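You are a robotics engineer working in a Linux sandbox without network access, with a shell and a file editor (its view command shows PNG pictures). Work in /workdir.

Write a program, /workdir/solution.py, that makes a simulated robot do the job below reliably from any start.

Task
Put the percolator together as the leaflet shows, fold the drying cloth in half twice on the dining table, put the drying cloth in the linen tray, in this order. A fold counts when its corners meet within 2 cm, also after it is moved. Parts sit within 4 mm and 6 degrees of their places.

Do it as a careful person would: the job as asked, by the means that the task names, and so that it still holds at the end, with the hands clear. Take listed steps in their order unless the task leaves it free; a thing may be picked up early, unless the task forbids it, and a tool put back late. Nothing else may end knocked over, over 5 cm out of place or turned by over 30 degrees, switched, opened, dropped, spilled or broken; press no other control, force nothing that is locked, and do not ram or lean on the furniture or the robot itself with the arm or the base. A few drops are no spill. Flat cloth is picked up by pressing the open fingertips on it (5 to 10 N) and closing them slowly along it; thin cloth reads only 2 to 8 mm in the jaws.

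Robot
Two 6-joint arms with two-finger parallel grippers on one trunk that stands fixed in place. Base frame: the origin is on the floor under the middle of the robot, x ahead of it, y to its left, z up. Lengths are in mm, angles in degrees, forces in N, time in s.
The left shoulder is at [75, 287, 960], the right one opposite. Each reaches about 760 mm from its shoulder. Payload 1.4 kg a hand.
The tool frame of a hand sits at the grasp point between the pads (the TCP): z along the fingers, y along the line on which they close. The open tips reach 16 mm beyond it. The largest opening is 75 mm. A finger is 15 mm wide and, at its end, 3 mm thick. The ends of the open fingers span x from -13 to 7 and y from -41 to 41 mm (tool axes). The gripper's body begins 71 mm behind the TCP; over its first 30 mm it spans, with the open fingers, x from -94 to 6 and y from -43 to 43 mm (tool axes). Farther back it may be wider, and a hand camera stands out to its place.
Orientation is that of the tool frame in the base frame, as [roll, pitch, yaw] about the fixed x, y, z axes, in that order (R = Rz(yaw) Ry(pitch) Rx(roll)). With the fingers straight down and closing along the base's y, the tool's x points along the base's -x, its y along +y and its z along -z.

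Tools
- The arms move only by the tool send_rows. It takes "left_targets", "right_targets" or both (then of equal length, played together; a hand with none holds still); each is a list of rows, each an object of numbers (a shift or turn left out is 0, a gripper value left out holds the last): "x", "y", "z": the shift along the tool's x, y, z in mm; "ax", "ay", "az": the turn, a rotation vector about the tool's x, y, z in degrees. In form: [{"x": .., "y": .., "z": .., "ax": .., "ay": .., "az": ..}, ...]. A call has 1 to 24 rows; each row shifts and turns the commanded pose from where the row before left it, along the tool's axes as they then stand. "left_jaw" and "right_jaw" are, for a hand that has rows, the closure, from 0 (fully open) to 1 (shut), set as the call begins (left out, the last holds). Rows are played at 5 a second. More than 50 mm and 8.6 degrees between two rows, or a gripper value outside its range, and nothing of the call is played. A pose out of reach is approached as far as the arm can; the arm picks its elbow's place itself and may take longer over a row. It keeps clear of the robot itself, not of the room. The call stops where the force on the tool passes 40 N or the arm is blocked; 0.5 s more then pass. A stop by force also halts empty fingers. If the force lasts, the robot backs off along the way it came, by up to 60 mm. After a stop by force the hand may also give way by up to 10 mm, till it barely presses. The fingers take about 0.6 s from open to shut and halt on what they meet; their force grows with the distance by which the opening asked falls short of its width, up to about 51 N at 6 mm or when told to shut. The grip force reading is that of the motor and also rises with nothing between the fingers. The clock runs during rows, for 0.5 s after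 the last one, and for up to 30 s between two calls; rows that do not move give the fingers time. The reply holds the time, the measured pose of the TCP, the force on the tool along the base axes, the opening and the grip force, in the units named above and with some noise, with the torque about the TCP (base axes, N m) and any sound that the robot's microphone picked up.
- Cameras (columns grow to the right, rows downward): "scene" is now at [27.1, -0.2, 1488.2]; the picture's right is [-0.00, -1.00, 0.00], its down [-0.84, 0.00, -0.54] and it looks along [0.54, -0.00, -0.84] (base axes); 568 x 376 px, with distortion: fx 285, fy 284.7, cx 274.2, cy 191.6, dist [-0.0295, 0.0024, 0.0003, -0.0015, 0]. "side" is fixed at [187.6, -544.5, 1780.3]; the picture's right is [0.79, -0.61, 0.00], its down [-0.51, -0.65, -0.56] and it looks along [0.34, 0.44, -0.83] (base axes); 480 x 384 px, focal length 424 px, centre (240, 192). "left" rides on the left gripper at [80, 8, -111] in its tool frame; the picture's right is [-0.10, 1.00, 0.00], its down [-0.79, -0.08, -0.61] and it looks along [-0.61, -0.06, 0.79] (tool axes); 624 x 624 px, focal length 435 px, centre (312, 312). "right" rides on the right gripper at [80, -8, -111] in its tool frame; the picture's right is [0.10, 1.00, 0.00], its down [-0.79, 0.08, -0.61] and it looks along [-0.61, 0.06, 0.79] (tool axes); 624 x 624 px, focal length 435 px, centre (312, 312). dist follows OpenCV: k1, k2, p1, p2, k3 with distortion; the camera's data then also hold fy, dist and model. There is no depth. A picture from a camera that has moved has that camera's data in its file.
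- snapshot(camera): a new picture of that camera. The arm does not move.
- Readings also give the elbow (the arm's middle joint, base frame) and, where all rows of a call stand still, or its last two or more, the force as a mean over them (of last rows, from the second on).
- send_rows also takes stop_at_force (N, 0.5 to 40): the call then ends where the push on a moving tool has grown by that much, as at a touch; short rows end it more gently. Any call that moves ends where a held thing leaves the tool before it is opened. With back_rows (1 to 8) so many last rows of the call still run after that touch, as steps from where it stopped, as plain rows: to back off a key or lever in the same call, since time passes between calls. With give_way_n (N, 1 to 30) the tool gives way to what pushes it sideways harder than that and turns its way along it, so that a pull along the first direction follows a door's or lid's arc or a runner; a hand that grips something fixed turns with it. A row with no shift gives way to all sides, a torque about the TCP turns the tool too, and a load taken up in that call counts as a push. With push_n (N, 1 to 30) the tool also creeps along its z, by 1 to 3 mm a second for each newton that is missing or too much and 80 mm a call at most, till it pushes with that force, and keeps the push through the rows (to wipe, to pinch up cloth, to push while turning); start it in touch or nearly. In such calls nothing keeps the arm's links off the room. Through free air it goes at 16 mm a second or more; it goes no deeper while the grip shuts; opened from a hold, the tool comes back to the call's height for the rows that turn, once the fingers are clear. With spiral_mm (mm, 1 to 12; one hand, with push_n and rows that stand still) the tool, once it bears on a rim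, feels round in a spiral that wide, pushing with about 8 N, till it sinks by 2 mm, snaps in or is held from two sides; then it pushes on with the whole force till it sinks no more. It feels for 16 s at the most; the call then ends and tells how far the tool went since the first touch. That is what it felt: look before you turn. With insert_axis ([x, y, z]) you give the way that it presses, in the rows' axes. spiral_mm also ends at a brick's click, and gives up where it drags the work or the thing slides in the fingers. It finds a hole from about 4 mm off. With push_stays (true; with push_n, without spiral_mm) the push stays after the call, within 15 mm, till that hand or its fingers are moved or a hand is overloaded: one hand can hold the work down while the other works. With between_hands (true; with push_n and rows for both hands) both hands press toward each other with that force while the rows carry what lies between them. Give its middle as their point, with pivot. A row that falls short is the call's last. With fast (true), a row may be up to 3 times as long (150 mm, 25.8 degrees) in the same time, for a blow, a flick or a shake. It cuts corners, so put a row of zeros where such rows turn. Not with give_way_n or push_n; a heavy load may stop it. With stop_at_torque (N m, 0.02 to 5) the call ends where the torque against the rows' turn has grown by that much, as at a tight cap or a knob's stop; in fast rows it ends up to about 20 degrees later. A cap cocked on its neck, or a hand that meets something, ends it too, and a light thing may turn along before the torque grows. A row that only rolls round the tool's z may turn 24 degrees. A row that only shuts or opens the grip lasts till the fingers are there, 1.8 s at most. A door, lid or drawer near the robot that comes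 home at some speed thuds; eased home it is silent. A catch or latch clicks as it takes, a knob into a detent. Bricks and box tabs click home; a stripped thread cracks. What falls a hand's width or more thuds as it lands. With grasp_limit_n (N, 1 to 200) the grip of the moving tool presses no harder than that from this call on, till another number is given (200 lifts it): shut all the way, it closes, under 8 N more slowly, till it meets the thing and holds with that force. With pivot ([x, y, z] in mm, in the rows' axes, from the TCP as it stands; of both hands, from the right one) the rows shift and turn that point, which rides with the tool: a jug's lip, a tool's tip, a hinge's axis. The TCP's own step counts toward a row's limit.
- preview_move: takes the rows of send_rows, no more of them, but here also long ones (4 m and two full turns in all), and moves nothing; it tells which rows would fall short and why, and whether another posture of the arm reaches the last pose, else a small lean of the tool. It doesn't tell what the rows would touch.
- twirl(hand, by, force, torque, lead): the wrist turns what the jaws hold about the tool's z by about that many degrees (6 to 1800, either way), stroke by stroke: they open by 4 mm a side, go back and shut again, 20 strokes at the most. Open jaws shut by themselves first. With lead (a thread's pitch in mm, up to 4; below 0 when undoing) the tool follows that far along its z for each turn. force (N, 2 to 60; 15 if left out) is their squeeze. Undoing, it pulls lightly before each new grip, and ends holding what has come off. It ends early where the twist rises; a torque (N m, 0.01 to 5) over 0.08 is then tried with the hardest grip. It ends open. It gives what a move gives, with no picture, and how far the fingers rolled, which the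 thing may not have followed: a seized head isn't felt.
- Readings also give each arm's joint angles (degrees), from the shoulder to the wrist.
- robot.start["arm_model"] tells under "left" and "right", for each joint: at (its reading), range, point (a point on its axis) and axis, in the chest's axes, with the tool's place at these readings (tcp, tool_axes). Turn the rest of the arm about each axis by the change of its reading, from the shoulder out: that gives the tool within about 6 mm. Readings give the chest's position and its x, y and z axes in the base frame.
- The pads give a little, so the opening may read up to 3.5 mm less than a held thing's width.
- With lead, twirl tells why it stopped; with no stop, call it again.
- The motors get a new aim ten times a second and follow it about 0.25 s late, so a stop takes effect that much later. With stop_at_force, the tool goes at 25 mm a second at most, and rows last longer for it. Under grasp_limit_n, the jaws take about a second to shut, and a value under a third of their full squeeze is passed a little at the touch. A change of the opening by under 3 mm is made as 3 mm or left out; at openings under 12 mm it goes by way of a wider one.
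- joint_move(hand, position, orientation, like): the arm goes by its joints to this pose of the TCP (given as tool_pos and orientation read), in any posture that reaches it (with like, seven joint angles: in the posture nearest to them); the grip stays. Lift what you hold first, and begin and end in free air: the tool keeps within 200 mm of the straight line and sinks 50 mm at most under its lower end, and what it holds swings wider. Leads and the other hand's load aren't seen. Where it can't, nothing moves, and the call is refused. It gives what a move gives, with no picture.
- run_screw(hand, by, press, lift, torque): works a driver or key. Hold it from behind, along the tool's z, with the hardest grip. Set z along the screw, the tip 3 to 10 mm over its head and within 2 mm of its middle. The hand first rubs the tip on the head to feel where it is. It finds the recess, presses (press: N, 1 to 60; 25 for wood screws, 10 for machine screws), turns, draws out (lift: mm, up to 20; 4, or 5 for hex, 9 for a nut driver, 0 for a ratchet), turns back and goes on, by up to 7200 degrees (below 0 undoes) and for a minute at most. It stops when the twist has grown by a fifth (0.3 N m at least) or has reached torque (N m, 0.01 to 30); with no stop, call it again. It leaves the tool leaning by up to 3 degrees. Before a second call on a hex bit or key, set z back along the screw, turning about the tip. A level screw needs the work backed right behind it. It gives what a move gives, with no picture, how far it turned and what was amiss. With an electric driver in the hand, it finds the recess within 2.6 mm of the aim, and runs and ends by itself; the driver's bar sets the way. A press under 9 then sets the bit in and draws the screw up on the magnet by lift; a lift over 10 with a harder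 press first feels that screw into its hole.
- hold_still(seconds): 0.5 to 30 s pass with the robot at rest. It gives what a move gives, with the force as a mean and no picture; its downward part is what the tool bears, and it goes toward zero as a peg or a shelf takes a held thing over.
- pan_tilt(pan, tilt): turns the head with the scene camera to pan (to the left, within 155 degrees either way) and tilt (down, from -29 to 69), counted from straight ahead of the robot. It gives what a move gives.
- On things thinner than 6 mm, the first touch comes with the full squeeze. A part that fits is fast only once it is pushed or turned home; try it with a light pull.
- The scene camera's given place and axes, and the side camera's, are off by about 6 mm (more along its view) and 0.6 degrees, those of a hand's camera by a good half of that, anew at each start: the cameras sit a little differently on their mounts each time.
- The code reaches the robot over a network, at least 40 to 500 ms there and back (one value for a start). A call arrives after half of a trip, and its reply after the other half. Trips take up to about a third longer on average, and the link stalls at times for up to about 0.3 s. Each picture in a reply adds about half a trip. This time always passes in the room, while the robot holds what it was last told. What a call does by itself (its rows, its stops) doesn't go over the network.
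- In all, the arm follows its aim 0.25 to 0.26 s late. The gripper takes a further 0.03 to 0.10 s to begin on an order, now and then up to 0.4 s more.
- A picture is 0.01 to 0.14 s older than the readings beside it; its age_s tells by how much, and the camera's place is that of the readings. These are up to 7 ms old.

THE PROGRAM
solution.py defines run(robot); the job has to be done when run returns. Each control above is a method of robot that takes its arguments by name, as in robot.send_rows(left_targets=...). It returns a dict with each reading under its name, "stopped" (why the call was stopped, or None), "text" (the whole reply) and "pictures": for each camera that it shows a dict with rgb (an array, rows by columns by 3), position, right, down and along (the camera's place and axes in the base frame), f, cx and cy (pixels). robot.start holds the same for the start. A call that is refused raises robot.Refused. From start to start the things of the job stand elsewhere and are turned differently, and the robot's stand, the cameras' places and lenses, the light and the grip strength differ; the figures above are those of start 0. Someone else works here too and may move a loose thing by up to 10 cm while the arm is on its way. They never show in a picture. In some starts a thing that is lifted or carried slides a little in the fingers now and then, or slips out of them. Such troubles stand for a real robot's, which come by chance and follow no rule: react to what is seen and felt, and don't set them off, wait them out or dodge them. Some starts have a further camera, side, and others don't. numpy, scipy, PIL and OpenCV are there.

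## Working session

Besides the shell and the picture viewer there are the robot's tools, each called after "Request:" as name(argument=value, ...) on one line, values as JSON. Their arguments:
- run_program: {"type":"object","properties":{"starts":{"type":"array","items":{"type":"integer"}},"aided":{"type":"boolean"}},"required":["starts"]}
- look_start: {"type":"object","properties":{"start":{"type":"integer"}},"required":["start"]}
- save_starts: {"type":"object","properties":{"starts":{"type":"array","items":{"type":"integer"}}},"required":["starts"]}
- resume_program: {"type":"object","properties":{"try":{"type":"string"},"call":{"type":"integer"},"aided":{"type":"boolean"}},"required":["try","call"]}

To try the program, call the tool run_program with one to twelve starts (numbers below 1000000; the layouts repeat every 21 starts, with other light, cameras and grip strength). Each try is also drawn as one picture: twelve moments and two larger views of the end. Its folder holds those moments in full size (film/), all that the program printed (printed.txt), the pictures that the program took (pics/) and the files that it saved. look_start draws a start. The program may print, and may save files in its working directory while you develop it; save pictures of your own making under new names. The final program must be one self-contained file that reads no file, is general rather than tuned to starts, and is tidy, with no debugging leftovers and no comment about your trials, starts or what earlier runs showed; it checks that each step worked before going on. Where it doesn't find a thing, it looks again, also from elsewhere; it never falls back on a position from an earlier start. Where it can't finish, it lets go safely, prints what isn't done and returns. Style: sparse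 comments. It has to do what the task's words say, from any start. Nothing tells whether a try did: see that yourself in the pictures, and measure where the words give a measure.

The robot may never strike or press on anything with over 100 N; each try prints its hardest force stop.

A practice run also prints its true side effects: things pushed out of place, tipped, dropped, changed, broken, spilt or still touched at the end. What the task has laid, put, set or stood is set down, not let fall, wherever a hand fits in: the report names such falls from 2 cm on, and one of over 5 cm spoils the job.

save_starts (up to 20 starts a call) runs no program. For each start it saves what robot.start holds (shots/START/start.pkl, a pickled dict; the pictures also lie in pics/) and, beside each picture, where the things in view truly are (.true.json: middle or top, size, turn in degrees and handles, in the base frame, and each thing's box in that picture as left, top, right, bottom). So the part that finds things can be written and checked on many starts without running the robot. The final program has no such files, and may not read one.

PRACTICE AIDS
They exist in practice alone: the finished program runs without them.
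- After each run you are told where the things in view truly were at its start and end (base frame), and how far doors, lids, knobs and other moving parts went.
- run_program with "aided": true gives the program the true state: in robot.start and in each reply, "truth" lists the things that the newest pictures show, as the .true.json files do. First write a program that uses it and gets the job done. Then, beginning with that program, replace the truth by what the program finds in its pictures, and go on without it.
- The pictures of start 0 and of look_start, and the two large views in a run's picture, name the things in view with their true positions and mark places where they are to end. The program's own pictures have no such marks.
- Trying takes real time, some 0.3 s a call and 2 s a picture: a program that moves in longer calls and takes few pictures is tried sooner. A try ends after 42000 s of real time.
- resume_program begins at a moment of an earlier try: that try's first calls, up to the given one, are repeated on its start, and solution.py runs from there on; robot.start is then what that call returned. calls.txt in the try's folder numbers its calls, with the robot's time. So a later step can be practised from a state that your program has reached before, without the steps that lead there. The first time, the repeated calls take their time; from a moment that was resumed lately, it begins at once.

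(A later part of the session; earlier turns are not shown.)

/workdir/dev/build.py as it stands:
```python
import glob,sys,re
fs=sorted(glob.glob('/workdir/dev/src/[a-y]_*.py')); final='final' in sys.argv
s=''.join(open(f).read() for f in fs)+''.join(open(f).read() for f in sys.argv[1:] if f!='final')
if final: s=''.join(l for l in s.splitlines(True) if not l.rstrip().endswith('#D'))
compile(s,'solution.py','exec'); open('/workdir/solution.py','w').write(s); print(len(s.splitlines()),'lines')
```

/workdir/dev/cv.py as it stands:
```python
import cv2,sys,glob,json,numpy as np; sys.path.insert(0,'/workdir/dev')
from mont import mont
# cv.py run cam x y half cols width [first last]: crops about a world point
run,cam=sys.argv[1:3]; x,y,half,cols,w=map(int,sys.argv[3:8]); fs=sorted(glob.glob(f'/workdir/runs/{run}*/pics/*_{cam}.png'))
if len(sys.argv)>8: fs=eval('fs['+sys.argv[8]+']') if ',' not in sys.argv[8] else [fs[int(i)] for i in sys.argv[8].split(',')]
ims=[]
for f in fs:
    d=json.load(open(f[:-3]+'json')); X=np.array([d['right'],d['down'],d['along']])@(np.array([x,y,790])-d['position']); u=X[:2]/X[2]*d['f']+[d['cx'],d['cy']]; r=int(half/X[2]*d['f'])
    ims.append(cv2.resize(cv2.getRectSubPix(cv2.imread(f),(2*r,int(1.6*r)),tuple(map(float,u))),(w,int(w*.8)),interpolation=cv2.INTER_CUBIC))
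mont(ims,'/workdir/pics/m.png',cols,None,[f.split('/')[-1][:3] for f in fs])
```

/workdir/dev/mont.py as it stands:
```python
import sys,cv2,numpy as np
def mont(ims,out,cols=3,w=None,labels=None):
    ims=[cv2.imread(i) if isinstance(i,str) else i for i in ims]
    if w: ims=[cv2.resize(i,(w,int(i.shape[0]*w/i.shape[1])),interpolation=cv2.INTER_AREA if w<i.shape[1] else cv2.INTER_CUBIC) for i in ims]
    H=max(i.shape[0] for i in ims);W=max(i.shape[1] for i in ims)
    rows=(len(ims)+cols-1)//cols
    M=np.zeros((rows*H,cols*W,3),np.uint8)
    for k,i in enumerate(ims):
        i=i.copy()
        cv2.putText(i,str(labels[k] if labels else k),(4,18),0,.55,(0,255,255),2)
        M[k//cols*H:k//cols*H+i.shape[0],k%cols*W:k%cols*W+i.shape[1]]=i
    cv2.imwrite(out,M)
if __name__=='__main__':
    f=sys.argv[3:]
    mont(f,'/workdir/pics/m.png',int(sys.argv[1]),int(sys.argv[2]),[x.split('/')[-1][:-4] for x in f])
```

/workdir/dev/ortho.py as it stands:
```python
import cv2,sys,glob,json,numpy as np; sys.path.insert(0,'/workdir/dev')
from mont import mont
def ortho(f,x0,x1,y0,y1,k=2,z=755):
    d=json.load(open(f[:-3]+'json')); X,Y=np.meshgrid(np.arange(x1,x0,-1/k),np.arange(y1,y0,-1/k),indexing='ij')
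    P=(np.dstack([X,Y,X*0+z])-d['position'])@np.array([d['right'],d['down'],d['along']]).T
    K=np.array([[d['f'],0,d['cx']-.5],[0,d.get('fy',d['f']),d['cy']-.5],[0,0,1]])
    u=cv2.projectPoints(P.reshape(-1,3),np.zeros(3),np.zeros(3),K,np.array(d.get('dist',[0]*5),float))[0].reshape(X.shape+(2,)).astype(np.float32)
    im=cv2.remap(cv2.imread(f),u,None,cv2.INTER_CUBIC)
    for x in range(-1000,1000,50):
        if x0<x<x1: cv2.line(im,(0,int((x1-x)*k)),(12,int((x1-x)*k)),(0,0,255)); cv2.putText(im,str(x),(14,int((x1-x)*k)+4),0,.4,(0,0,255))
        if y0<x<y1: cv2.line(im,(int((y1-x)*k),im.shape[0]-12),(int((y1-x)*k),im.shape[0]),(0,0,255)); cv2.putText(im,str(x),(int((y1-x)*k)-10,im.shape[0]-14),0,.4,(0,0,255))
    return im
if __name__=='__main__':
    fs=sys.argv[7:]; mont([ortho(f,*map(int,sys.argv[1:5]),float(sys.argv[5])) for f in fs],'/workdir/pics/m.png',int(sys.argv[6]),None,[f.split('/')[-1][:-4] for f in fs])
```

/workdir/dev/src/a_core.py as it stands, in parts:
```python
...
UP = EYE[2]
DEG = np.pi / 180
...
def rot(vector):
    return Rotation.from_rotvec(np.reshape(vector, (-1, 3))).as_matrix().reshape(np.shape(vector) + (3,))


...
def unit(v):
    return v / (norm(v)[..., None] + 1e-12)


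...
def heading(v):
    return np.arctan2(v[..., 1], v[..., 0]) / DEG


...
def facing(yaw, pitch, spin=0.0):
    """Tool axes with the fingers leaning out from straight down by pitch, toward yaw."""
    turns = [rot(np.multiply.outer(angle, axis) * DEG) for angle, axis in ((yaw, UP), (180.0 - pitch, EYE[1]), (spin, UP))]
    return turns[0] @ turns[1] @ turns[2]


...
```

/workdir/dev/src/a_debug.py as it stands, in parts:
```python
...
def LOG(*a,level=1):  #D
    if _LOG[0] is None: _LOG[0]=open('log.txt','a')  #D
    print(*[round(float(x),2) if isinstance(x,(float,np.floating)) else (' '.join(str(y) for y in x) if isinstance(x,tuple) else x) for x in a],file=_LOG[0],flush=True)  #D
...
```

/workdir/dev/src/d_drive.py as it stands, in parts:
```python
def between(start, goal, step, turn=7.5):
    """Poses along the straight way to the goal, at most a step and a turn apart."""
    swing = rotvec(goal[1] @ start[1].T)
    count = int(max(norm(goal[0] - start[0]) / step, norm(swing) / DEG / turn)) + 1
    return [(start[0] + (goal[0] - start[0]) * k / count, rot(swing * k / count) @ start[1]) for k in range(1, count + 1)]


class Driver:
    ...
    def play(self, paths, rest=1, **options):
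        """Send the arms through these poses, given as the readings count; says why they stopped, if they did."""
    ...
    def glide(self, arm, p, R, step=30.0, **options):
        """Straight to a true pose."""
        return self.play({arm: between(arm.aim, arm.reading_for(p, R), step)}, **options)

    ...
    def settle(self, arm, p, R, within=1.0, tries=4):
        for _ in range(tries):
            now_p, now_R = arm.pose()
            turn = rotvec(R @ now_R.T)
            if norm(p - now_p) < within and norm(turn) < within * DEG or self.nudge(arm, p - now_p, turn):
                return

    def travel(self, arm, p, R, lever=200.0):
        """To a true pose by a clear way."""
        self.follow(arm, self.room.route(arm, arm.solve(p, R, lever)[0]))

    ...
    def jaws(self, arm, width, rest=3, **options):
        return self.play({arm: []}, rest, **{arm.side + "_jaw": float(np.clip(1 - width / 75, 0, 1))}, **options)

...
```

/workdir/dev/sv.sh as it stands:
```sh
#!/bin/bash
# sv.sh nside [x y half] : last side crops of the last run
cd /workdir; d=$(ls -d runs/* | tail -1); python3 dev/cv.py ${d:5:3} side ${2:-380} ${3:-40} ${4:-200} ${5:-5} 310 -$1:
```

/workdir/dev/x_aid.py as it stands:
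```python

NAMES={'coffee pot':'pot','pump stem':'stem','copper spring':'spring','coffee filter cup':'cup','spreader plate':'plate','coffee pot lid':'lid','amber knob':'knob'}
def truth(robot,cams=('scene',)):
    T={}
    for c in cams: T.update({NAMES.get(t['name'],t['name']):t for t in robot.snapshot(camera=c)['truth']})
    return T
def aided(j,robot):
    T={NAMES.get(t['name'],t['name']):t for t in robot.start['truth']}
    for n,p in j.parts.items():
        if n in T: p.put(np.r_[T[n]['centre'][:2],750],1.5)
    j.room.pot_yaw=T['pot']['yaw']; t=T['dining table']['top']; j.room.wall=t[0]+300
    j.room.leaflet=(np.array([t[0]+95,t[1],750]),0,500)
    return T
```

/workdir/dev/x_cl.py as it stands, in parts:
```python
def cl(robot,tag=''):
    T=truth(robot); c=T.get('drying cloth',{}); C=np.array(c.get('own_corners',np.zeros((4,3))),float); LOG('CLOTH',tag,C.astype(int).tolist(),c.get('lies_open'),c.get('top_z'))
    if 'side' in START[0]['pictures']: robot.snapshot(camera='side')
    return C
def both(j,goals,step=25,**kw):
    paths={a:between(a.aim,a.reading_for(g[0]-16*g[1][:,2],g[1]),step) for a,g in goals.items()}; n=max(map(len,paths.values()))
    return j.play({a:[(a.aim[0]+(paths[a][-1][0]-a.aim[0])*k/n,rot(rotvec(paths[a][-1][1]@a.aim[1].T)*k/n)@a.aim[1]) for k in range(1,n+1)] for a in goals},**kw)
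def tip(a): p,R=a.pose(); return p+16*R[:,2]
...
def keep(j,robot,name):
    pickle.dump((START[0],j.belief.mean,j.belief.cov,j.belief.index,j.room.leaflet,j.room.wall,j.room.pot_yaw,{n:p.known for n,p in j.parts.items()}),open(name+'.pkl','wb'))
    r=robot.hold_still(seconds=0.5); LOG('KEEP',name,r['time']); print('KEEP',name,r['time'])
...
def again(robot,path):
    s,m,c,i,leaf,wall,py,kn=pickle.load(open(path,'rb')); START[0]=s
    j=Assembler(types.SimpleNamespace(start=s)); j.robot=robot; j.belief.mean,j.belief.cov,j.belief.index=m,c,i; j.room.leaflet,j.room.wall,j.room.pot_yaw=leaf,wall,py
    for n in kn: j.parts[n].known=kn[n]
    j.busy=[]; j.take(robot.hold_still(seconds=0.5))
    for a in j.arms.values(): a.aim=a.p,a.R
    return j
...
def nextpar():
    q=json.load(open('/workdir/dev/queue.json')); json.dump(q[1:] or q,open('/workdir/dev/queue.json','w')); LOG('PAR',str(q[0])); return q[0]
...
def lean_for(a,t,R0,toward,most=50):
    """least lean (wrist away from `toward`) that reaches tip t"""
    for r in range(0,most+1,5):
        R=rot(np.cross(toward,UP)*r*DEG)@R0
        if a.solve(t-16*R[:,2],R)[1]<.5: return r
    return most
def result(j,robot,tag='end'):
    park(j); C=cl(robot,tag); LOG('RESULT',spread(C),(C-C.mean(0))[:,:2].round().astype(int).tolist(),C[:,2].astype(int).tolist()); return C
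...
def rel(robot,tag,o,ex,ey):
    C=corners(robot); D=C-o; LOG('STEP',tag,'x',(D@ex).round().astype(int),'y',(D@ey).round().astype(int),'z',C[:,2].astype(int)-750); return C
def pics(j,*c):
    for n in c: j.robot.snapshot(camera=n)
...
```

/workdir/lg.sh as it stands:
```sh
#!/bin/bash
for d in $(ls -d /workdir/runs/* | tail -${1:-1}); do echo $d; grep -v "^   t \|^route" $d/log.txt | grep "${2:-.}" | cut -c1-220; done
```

```bash
cd /workdir && ./lg.sh 2 "PAR\|STEP\|RESULT\|fold\|shut"; for d in $(ls -d runs/* | tail -2); do tail -1 $d/calls.txt; done; python3 dev/ortho.py 250 560 -220 290 1.4 2 $(for d in $(ls -d runs/* | tail -2); do ls $d/pics/*side.png | tail -1; done)
```

```text
/workdir/runs/038_start2
PAR {'roll': 15, 'inset': 45}
shut left w 62 F 7 [2.1  2.56 0.73] WIDTH 2.1 [-1.6  0.1  8.7]
shut right w 62 F 7 [-0.44  0.27  0.18] WIDTH 2.1 [-1.5  0.1  8.1]
STEP 0 70 x [-97 102  99 -96] y [-361 -356   47   40] z [1 1 1 1]
STEP 0 140 x [-15  -4  -2  -4] y [-362 -352   41   38] z [20 18 16 14]
STEP -73.5 140 x [-14   6  11   9] y [-362 -348   43   33] z [22 16 16 14]
STEP -3.5 105 x [-41 -35 -40 -48] y [-362 -356   45   40] z [1 1 1 1]
STEP 96.5 8 x [-123 -119 -116 -121] y [-361 -355   46   41] z [3 1 1 2]
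CLOTH fold 1 [[344, -163, 753], [348, -157, 751], [360, 244, 751], [355, 239, 752]] 0.53 765.0
/workdir/runs/039_start2
PAR {'roll': 0, 'inset': 45}
shut left w 62 F 7 [1.84 1.77 0.99] WIDTH 2.1 [-1.2 -0.1  7.6]
shut right w 62 F 7 [1.47 1.34 0.31] WIDTH 2.1 [-0.9 -0.2  7.1]
STEP 0 70 x [-94 105  98 -98] y [-362 -356   47   39] z [1 1 1 1]
STEP 0 140 x [-5  7  1 -2] y [-362 -355   43   38] z [16 15 16 14]
STEP -73.5 140 x [-7 11  8  1] y [-360 -351   44   40] z [18 16 20 17]
STEP -3.5 105 x [-40 -30 -24 -32] y [-361 -356   46   41] z [1 1 1 1]
STEP 96.5 8 x [-115 -110 -114 -121] y [-363 -356   45   39] z [3 1 1 2]
CLOTH fold 1 [[347, -167, 753], [353, -161, 751], [357, 241, 751], [350, 235, 752]] 0.54 766.0
56 77.8 s hold_still
57 77.8 s hold_still
```

View /workdir/pics/m.png

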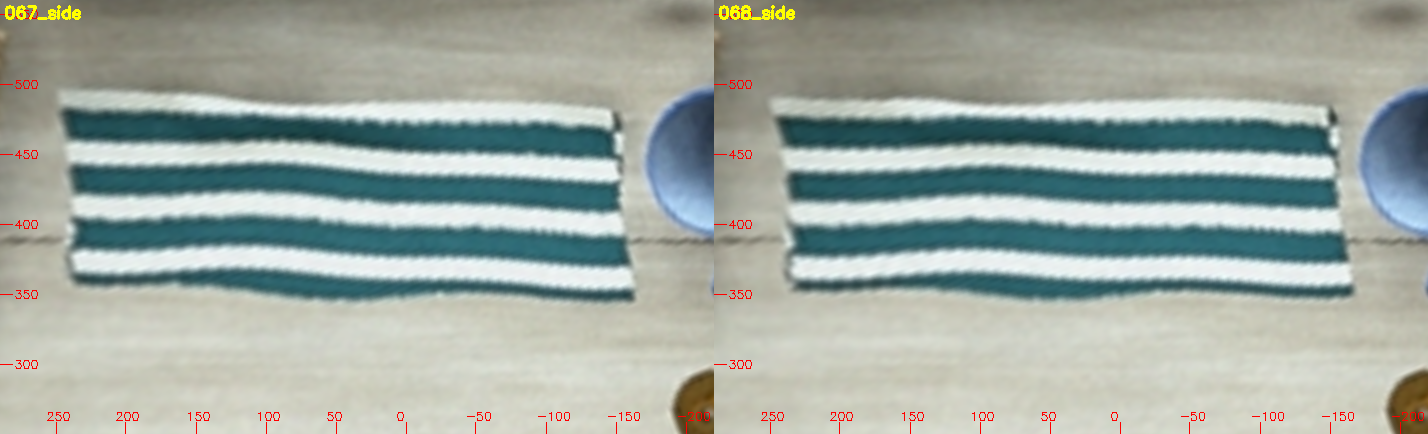

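```bash
cd /workdir && cat >> dev/x_cl.py <<'EOF'
def to(j,a,t,R,step=20,**k): return j.glide(a,t-16*R[:,2],R,step,**k)
def fine(j,a,t,R): j.settle(a,t-16*R[:,2],R)
def shift(j,a,d,step=8,**k): return j.play({a:between(a.aim,(a.aim[0]+d,a.aim[1]),step)},**k)
def J(a,w): return {a.side+'_jaw':float(np.clip(1-w/75,0,1))}
def hump(j,a,at,R,w0=74,w1=34,depth=10):
    j.jaws(a,w0); j.travel(a,at+35*UP-16*R[:,2],R); to(j,a,at+8*UP,R,10); fine(j,a,at+8*UP,R)
    shift(j,a,-(8+depth)*UP,5,rest=2); LOG('STEP pressed',(tip(a)-at).round(1),a.force)
    for w in np.linspace(w0,w1,4)[1:]: j.jaws(a,w,rest=3)
    LOG('STEP humped',(tip(a)-at).round(1),a.force,a.width); t=tip(a)
    shift(j,a,(depth+3)*UP,5); shift(j,a,45*UP,15,**J(a,w1+10)); return t
EOF
cat > dev/x4.py <<'EOF'
def run(robot):
    j=again(robot,'/workdir/runs/038_start2/strip.pkl'); L,Rr=j.left,j.right; P=nextpar()
    C=cl(robot); r,l=C[:2].mean(0),C[2:].mean(0); ey=unit((l-r)*[1,1,0]); ex=np.cross(ey,UP); yaw=heading(ex)
    M=(r+l)/2; M[2]=750; rel(robot,'start',M,ex,ey)
    hump(j,Rr,M+22*ex+3*UP,facing(yaw,0)); C=rel(robot,'hump',M,ex,ey); pics(j,'right')
    E=M+ey*((C.mean(0)-M)@ey+P['off']); T=P['tilt']
    R={Rr:facing(yaw,T,-90),L:facing(yaw-90,25)}; u=np.cos(T*DEG)*ex+np.sin(T*DEG)*UP
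    j.jaws(Rr,40); j.travel(Rr,E-25*ex+40*UP+20*u-16*R[Rr][:,2],R[Rr]); to(j,Rr,E-12*ex+9*UP+20*u,R[Rr]); fine(j,Rr,E-12*ex+9*UP+20*u,R[Rr]); pics(j,'right')
    K=E+128*ex; j.jaws(L,40); j.travel(L,K+45*UP-16*R[L][:,2],R[L]); to(j,L,K+22*UP,R[L]); fine(j,L,K+22*UP,R[L]); pics(j,'left')
    shift(j,L,-24*UP,6,rest=2); LOG('STEP K',(tip(L)-K).round(1),L.force); j.jaws(L,0,rest=7,grasp_limit_n=40); shift(j,L,8*UP); rel(robot,('K',L.width),M,ex,ey); pics(j,'left')
    to(j,Rr,E+12*ex+6*UP+20*u,R[Rr],8); pics(j,'right'); to(j,Rr,E+P['x']*ex+26*UP,R[Rr],4,rest=6,grasp_limit_n=40,right_jaw=1.); rel(robot,('O',Rr.width),M,ex,ey); pics(j,'right')
    at={a:np.r_[tip(a)[:2],750] for a in R}; LOG('STEP tips',(at[L]-M)@rot(UP*yaw*DEG),(at[Rr]-M)@rot(UP*yaw*DEG))
    for dy,dz in((0,100),(0,225),(-110,225),(-30,165),(40,95),(115,20)):
        both(j,{a:(at[a]+dy*ey+dz*UP,R[a]) for a in R}); rel(robot,(dy,dz,L.width,Rr.width),tip(Rr),ex,ey)
        if dz in(100,225,95,20): pics(j,'side')
    j.play({L:[],Rr:[]},5,left_jaw=.65,right_jaw=.8); pics(j,'right')
    j.play({L:between(L.aim,(L.aim[0]+60*UP,L.aim[1]),20),Rr:between(Rr.aim,(Rr.aim[0]-40*ex+8*UP,Rr.aim[1]),12)}); pics(j,'right'); shift(j,Rr,60*UP,20); result(j,robot); keep(j,robot,'square')
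EOF
cat > dev/hv.sh <<'EOF'
#!/bin/bash
# hv.sh nhand nside: last hand pictures (both hands) + side crops
cd /workdir; d=$(ls -d runs/* | tail -1); dev/sv.sh $2 ${3:-410} ${4:-40} ${5:-200}; cp pics/m.png pics/a.png
python3 dev/mont.py 5 310 $(ls $d/pics/*left.png $d/pics/*right.png 2>/dev/null| sort | tail -$1); python3 -c "
import cv2,numpy as np; cv2.imwrite('pics/m.png',np.vstack([cv2.imread('pics/m.png'),cv2.imread('pics/a.png')]))"
EOF
chmod +x dev/hv.sh; python3 dev/build.py dev/x_aid.py dev/x_cl.py dev/x4.py; echo '[{"tilt":45,"off":0,"x":16}]' > dev/queue.json
```

```text
1042 lines
```

Request:
resume_program(try="038_start2", call=56, aided=true)

```text
start 2: the program ran to its end; ended at 163 s after 67 calls; force stops 0; side effects: none; picture: runs/040_start2/film.png
truly, at the start (base frame, mm): coffee pot middle [456.0, -267.0, 807.0], turned -1.0 degrees; pump stem middle [338.0, -400.0, 815.0], turned 165.0 degrees; copper spring middle [645.0, -360.0, 760.0], turned 36.0 degrees; coffee filter cup middle [234.0, -426.0, 770.0], turned -76.0 degrees; spreader plate middle [266.0, -219.0, 757.0], turned 1.0 degrees; coffee pot lid middle [470.0, -401.0, 773.0], turned -155.0 degrees; amber knob middle [236.0, -337.0, 765.0], turned 2.0 degrees; drying cloth middle [375.0, 41.0, 751.0], its own corners [[226.0, -164.0, 751.0], [508.0, -166.0, 751.0], [517.0, 237.0, 751.0], [235.0, 239.0, 751.0]], 100% lying open; dining table top [471.0, 30.0, 750.0], turned -90.0 degrees; linen tray top [417.0, 411.0, 757.0], turned -99.0 degrees; leaflet middle [666.0, 38.0, 883.0], turned -87.0 degrees
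truly, at the end (base frame, mm): coffee pot middle [456.0, -267.0, 807.0], turned -1.0 degrees; pump stem middle [338.0, -400.0, 815.0], turned 165.0 degrees; copper spring middle [645.0, -360.0, 760.0], turned 36.0 degrees; coffee filter cup middle [234.0, -426.0, 770.0], turned -76.0 degrees; spreader plate middle [266.0, -219.0, 757.0], turned 1.0 degrees; coffee pot lid middle [470.0, -401.0, 773.0], turned -155.0 degrees; amber knob middle [236.0, -337.0, 765.0], turned 2.0 degrees; drying cloth middle [387.0, 78.0, 759.0], its own corners [[286.0, 16.0, 752.0], [301.0, 40.0, 762.0], [274.0, 38.0, 760.0], [285.0, 52.0, 762.0]], 28% lying open; dining table top [471.0, 30.0, 750.0], turned -90.0 degrees; linen tray top [417.0, 411.0, 757.0], turned -99.0 degrees; linen tray middle [417.0, 411.0, 765.0], turned -99.0 degrees
KEEP square 163.2
```

```bash
cd /workdir && ./lg.sh 1 "PAR\|STEP\|RESULT"; dev/hv.sh 8 5
```

```text
/workdir/runs/040_start2
PAR {'tilt': 45, 'off': 0, 'x': 16}
STEP start x [-2  2  2 -2] y [-204 -198  203  198] z [3 1 1 2]
STEP pressed [2.2 2.2 1.5] [-0.5 -0.8  3.5]
STEP humped [2.7 2.7 1.5] [0.5 0.1 4.1] 33.3
STEP hump x [-18 -14 -10 -16] y [-178 -174  183  176] z [3 1 1 2]
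STEP K [ 3.6 -2.2  7.8] [-0.7 -0.2  4.5]
STEP K 0.0 x [-17 -13  -9 -14] y [-173 -169  178  166] z [3 1 1 3]
STEP O 2.4 x [-17 -13  -9 -14] y [-172 -168  177  166] z [3 1 1 3]
STEP tips [129.26  -1.92   0.  ] [16.91 -0.17  0.  ]
STEP 0 100 0.0 2.4 x [-73 -69 -49 -53] y [-133 -126  153  138] z [5 3 1 2]
STEP 0 225 0.0 2.4 x [-91 -82 -89 -86] y [-3  4 81 69] z [ 4  1  5 14]
STEP -110 225 0.0 2.4 x [-79 -65 -96 -91] y [31 39 35 34] z [24 14 19 35]
STEP -30 165 0.0 2.4 x [-82 -65 -97 -91] y [28 40 36 35] z [25 14 19 35]
STEP 40 95 0.0 2.4 x [-84 -65 -96 -84] y [-50 -43 -37 -40] z [15 17  8 20]
STEP 115 20 0.0 2.4 x [-81 -66 -94 -83] y [-130 -106 -110  -94] z [ 2 13 10 12]
RESULT 37 [[0, -20], [14, 4], [-12, 2], [-2, 16]] [752, 762, 760, 762]
```

View /workdir/pics/m.png

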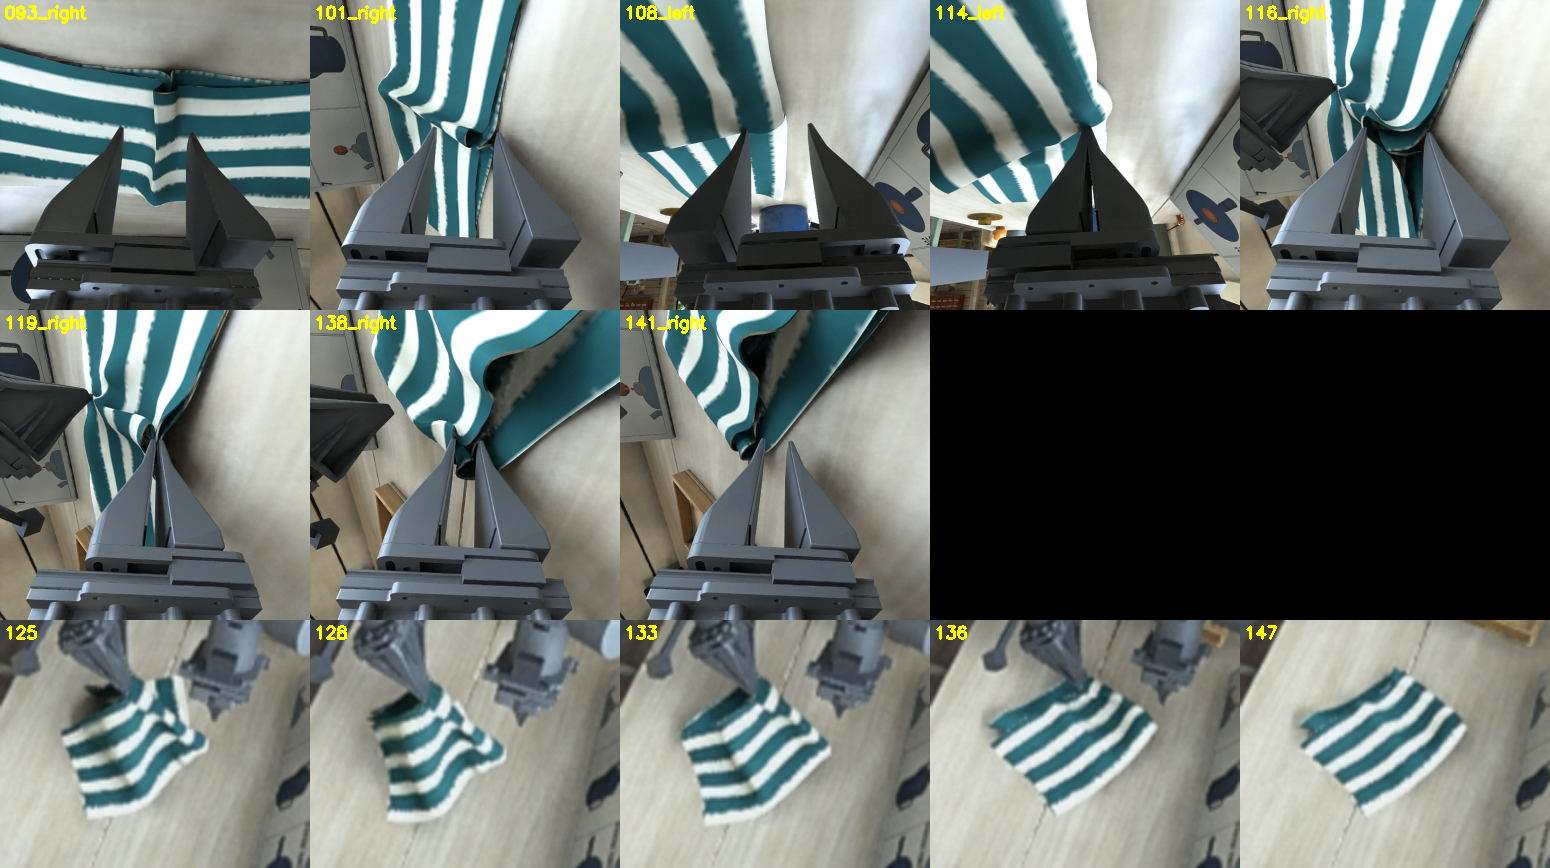

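```bash
cd /workdir && cat > dev/x4.py <<'EOF'
def run(robot):
    j=again(robot,'/workdir/runs/038_start2/strip.pkl'); L,Rr=j.left,j.right; P=nextpar()
    C=cl(robot); r,l=C[:2].mean(0),C[2:].mean(0); ey=unit((l-r)*[1,1,0]); ex=np.cross(ey,UP); yaw=heading(ex)
    M=(r+l)/2; M[2]=750; rel(robot,'start',M,ex,ey)
    hump(j,Rr,M+P['hx']*ex+3*UP,facing(yaw,0),w1=P['w1'],depth=12); C=rel(robot,'hump',M,ex,ey); pics(j,'right')
    E=M+ey*((C.mean(0)-M)@ey+P['off']); T=P['tilt']
    R={Rr:facing(yaw,T,-90),L:facing(yaw+P['ky'],P['kp'])}; u=np.cos(T*DEG)*ex+np.sin(T*DEG)*UP
    j.jaws(Rr,40); j.travel(Rr,E-25*ex+40*UP+20*u-16*R[Rr][:,2],R[Rr]); to(j,Rr,E-12*ex+9*UP+20*u,R[Rr]); fine(j,Rr,E-12*ex+9*UP+20*u,R[Rr])
    to(j,Rr,E+(P['x']-6)*ex+6*UP+20*u,R[Rr],8); pics(j,'right'); to(j,Rr,E+P['x']*ex+26*UP,R[Rr],4,rest=6,grasp_limit_n=40,right_jaw=1.); rel(robot,('O',Rr.width),M,ex,ey); pics(j,'right')
    K=E+P['kx']*ex; j.jaws(L,50); j.travel(L,K+45*UP+25*ex+60*ey-16*R[L][:,2],R[L]); to(j,L,K+35*UP,R[L]); fine(j,L,K+35*UP,R[L]); pics(j,'left')
    shift(j,L,-38*UP,6,rest=2); LOG('STEP K',(tip(L)-K).round(1),L.force); j.jaws(L,25,rest=3); j.jaws(L,0,rest=7,grasp_limit_n=40); shift(j,L,8*UP); rel(robot,('K',L.width),M,ex,ey); pics(j,'left')
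    at={a:np.r_[tip(a)[:2],750] for a in R}; LOG('STEP tips',(at[L]-M)@rot(UP*yaw*DEG),(at[Rr]-M)@rot(UP*yaw*DEG))
    at[Rr]+=P['dz']*UP
    for dy,dz in((0,100),(0,205),(-110,205),(-30,150),(40,85),(115,10)):
        k=lean_for(L,at[L]+dy*ey+dz*UP,R[L],-ey,40)
        both(j,{Rr:(at[Rr]+dy*ey+dz*UP,R[Rr]),L:(at[L]+dy*ey+dz*UP,rot(np.cross(-ey,UP)*max(k,20*(dy>0))*DEG)@R[L])}); rel(robot,(dy,dz,k,L.width,Rr.width,*(tip(L)-tip(Rr)).round()),tip(Rr),ex,ey)
        if dz in(205,85,10): pics(j,'side')
    j.play({L:[],Rr:[]},5,left_jaw=.65,right_jaw=.8); pics(j,'right')
    j.play({L:between(L.aim,(L.aim[0]+60*UP+20*ey,L.aim[1]),20),Rr:between(Rr.aim,(Rr.aim[0]-45*ex+8*UP,Rr.aim[1]),12)}); pics(j,'right'); shift(j,Rr,60*UP,20); result(j,robot); keep(j,robot,'square')
EOF
python3 dev/build.py dev/x_aid.py dev/x_cl.py dev/x4.py; echo '[{"tilt":48,"off":0,"x":22,"hx":28,"w1":36,"ky":-25,"kp":0,"kx":118,"dz":18}]' > dev/queue.json
```

```text
1044 lines
```

Request:
resume_program(try="038_start2", call=56, aided=true)

```text
start 2: the program ran to its end; ended at 157 s after 68 calls; force stops 0; side effects: none; picture: runs/041_start2/film.png
truly, at the start (base frame, mm): coffee pot middle [456.0, -267.0, 807.0], turned -1.0 degrees; pump stem middle [338.0, -400.0, 815.0], turned 165.0 degrees; copper spring middle [645.0, -360.0, 760.0], turned 36.0 degrees; coffee filter cup middle [234.0, -426.0, 770.0], turned -76.0 degrees; spreader plate middle [266.0, -219.0, 757.0], turned 1.0 degrees; coffee pot lid middle [470.0, -401.0, 773.0], turned -155.0 degrees; amber knob middle [236.0, -337.0, 765.0], turned 2.0 degrees; drying cloth middle [375.0, 41.0, 751.0], its own corners [[226.0, -164.0, 751.0], [508.0, -166.0, 751.0], [517.0, 237.0, 751.0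], [235.0, 239.0, 751.0]], 100% lying open; dining table top [471.0, 30.0, 750.0], turned -90.0 degrees; linen tray top [417.0, 411.0, 757.0], turned -99.0 degrees; leaflet middle [666.0, 38.0, 883.0], turned -87.0 degrees
truly, at the end (base frame, mm): coffee pot middle [456.0, -267.0, 807.0], turned -1.0 degrees; pump stem middle [338.0, -400.0, 815.0], turned 165.0 degrees; copper spring middle [645.0, -360.0, 760.0], turned 36.0 degrees; coffee filter cup middle [234.0, -426.0, 770.0], turned -76.0 degrees; spreader plate middle [266.0, -219.0, 757.0], turned 1.0 degrees; coffee pot lid middle [470.0, -401.0, 773.0], turned -155.0 degrees; amber knob middle [236.0, -337.0, 765.0], turned 2.0 degrees; drying cloth middle [421.0, 85.0, 756.0], its own corners [[342.0, -18.0, 753.0], [347.0, -14.0, 751.0], [344.0, 9.0, 752.0], [334.0, 23.0, 751.0]], 28% lying open; dining table top [471.0, 30.0, 750.0], turned -90.0 degrees; linen tray top [417.0, 411.0, 757.0], turned -99.0 degrees; linen tray middle [417.0, 411.0, 765.0], turned -99.0 degrees
KEEP square 156.5
```

```bash
cd /workdir && ./lg.sh 1 "PAR\|STEP\|RESULT"; dev/hv.sh 5 5
```

```text
/workdir/runs/041_start2
PAR {'tilt': 48, 'off': 0, 'x': 22, 'hx': 28, 'w1': 36, 'ky': -25, 'kp': 0, 'kx': 118, 'dz': 18}
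STEP start x [-2  2  2 -2] y [-204 -198  203  198] z [3 1 1 2]
STEP pressed [1.7 3.4 1.3] [ 0.  -0.4  3.9]
STEP humped [2.2 4.6 1.3] [-0.1  0.2  3.1] 34.5
STEP hump x [-15 -11 -10 -15] y [-180 -175  184  178] z [3 1 1 2]
STEP O 2.7 x [-15 -13 -12 -16] y [-181 -173  181  175] z [3 1 1 2]
STEP K [-0.1  7.6  5.5] [0.7 0.3 2.8]
STEP K 3.9 x [-5 -3 17 13] y [-181 -172  186  182] z [3 1 1 2]
STEP tips [115.78   7.12   0.  ] [22.7  2.6  0. ]
STEP 0 100 10 3.9 2.7 90.0 3.0 -21.0 x [-26 -26  -6  -9] y [-181 -173  184  181] z [3 1 1 2]
STEP 0 205 30 3.9 2.7 90.0 6.0 0.0 x [-43 -40 -10 -13] y [-109 -100  124  121] z [3 1 1 2]
STEP -110 205 40 3.9 2.7 85.0 7.0 -29.0 x [-78 -41 -42 -56] y [-29  24  37  40] z [63 43 47 58]
STEP -30 150 20 3.9 2.7 85.0 17.0 -28.0 x [-75 -46 -43 -55] y [-27   7  38  40] z [51 29 34 44]
STEP 40 85 0 3.6 2.7 93.0 7.0 -20.0 x [-67 -53 -48 -54] y [-122 -112  -78  -64] z [3 1 1 1]
STEP 115 10 0 3.9 2.7 96.0 6.0 -14.0 x [-35 -30 -34 -44] y [-176 -170 -148 -134] z [3 1 2 1]
RESULT 42 [[0, -18], [5, -14], [2, 9], [-8, 23]] [753, 751, 752, 751]
```

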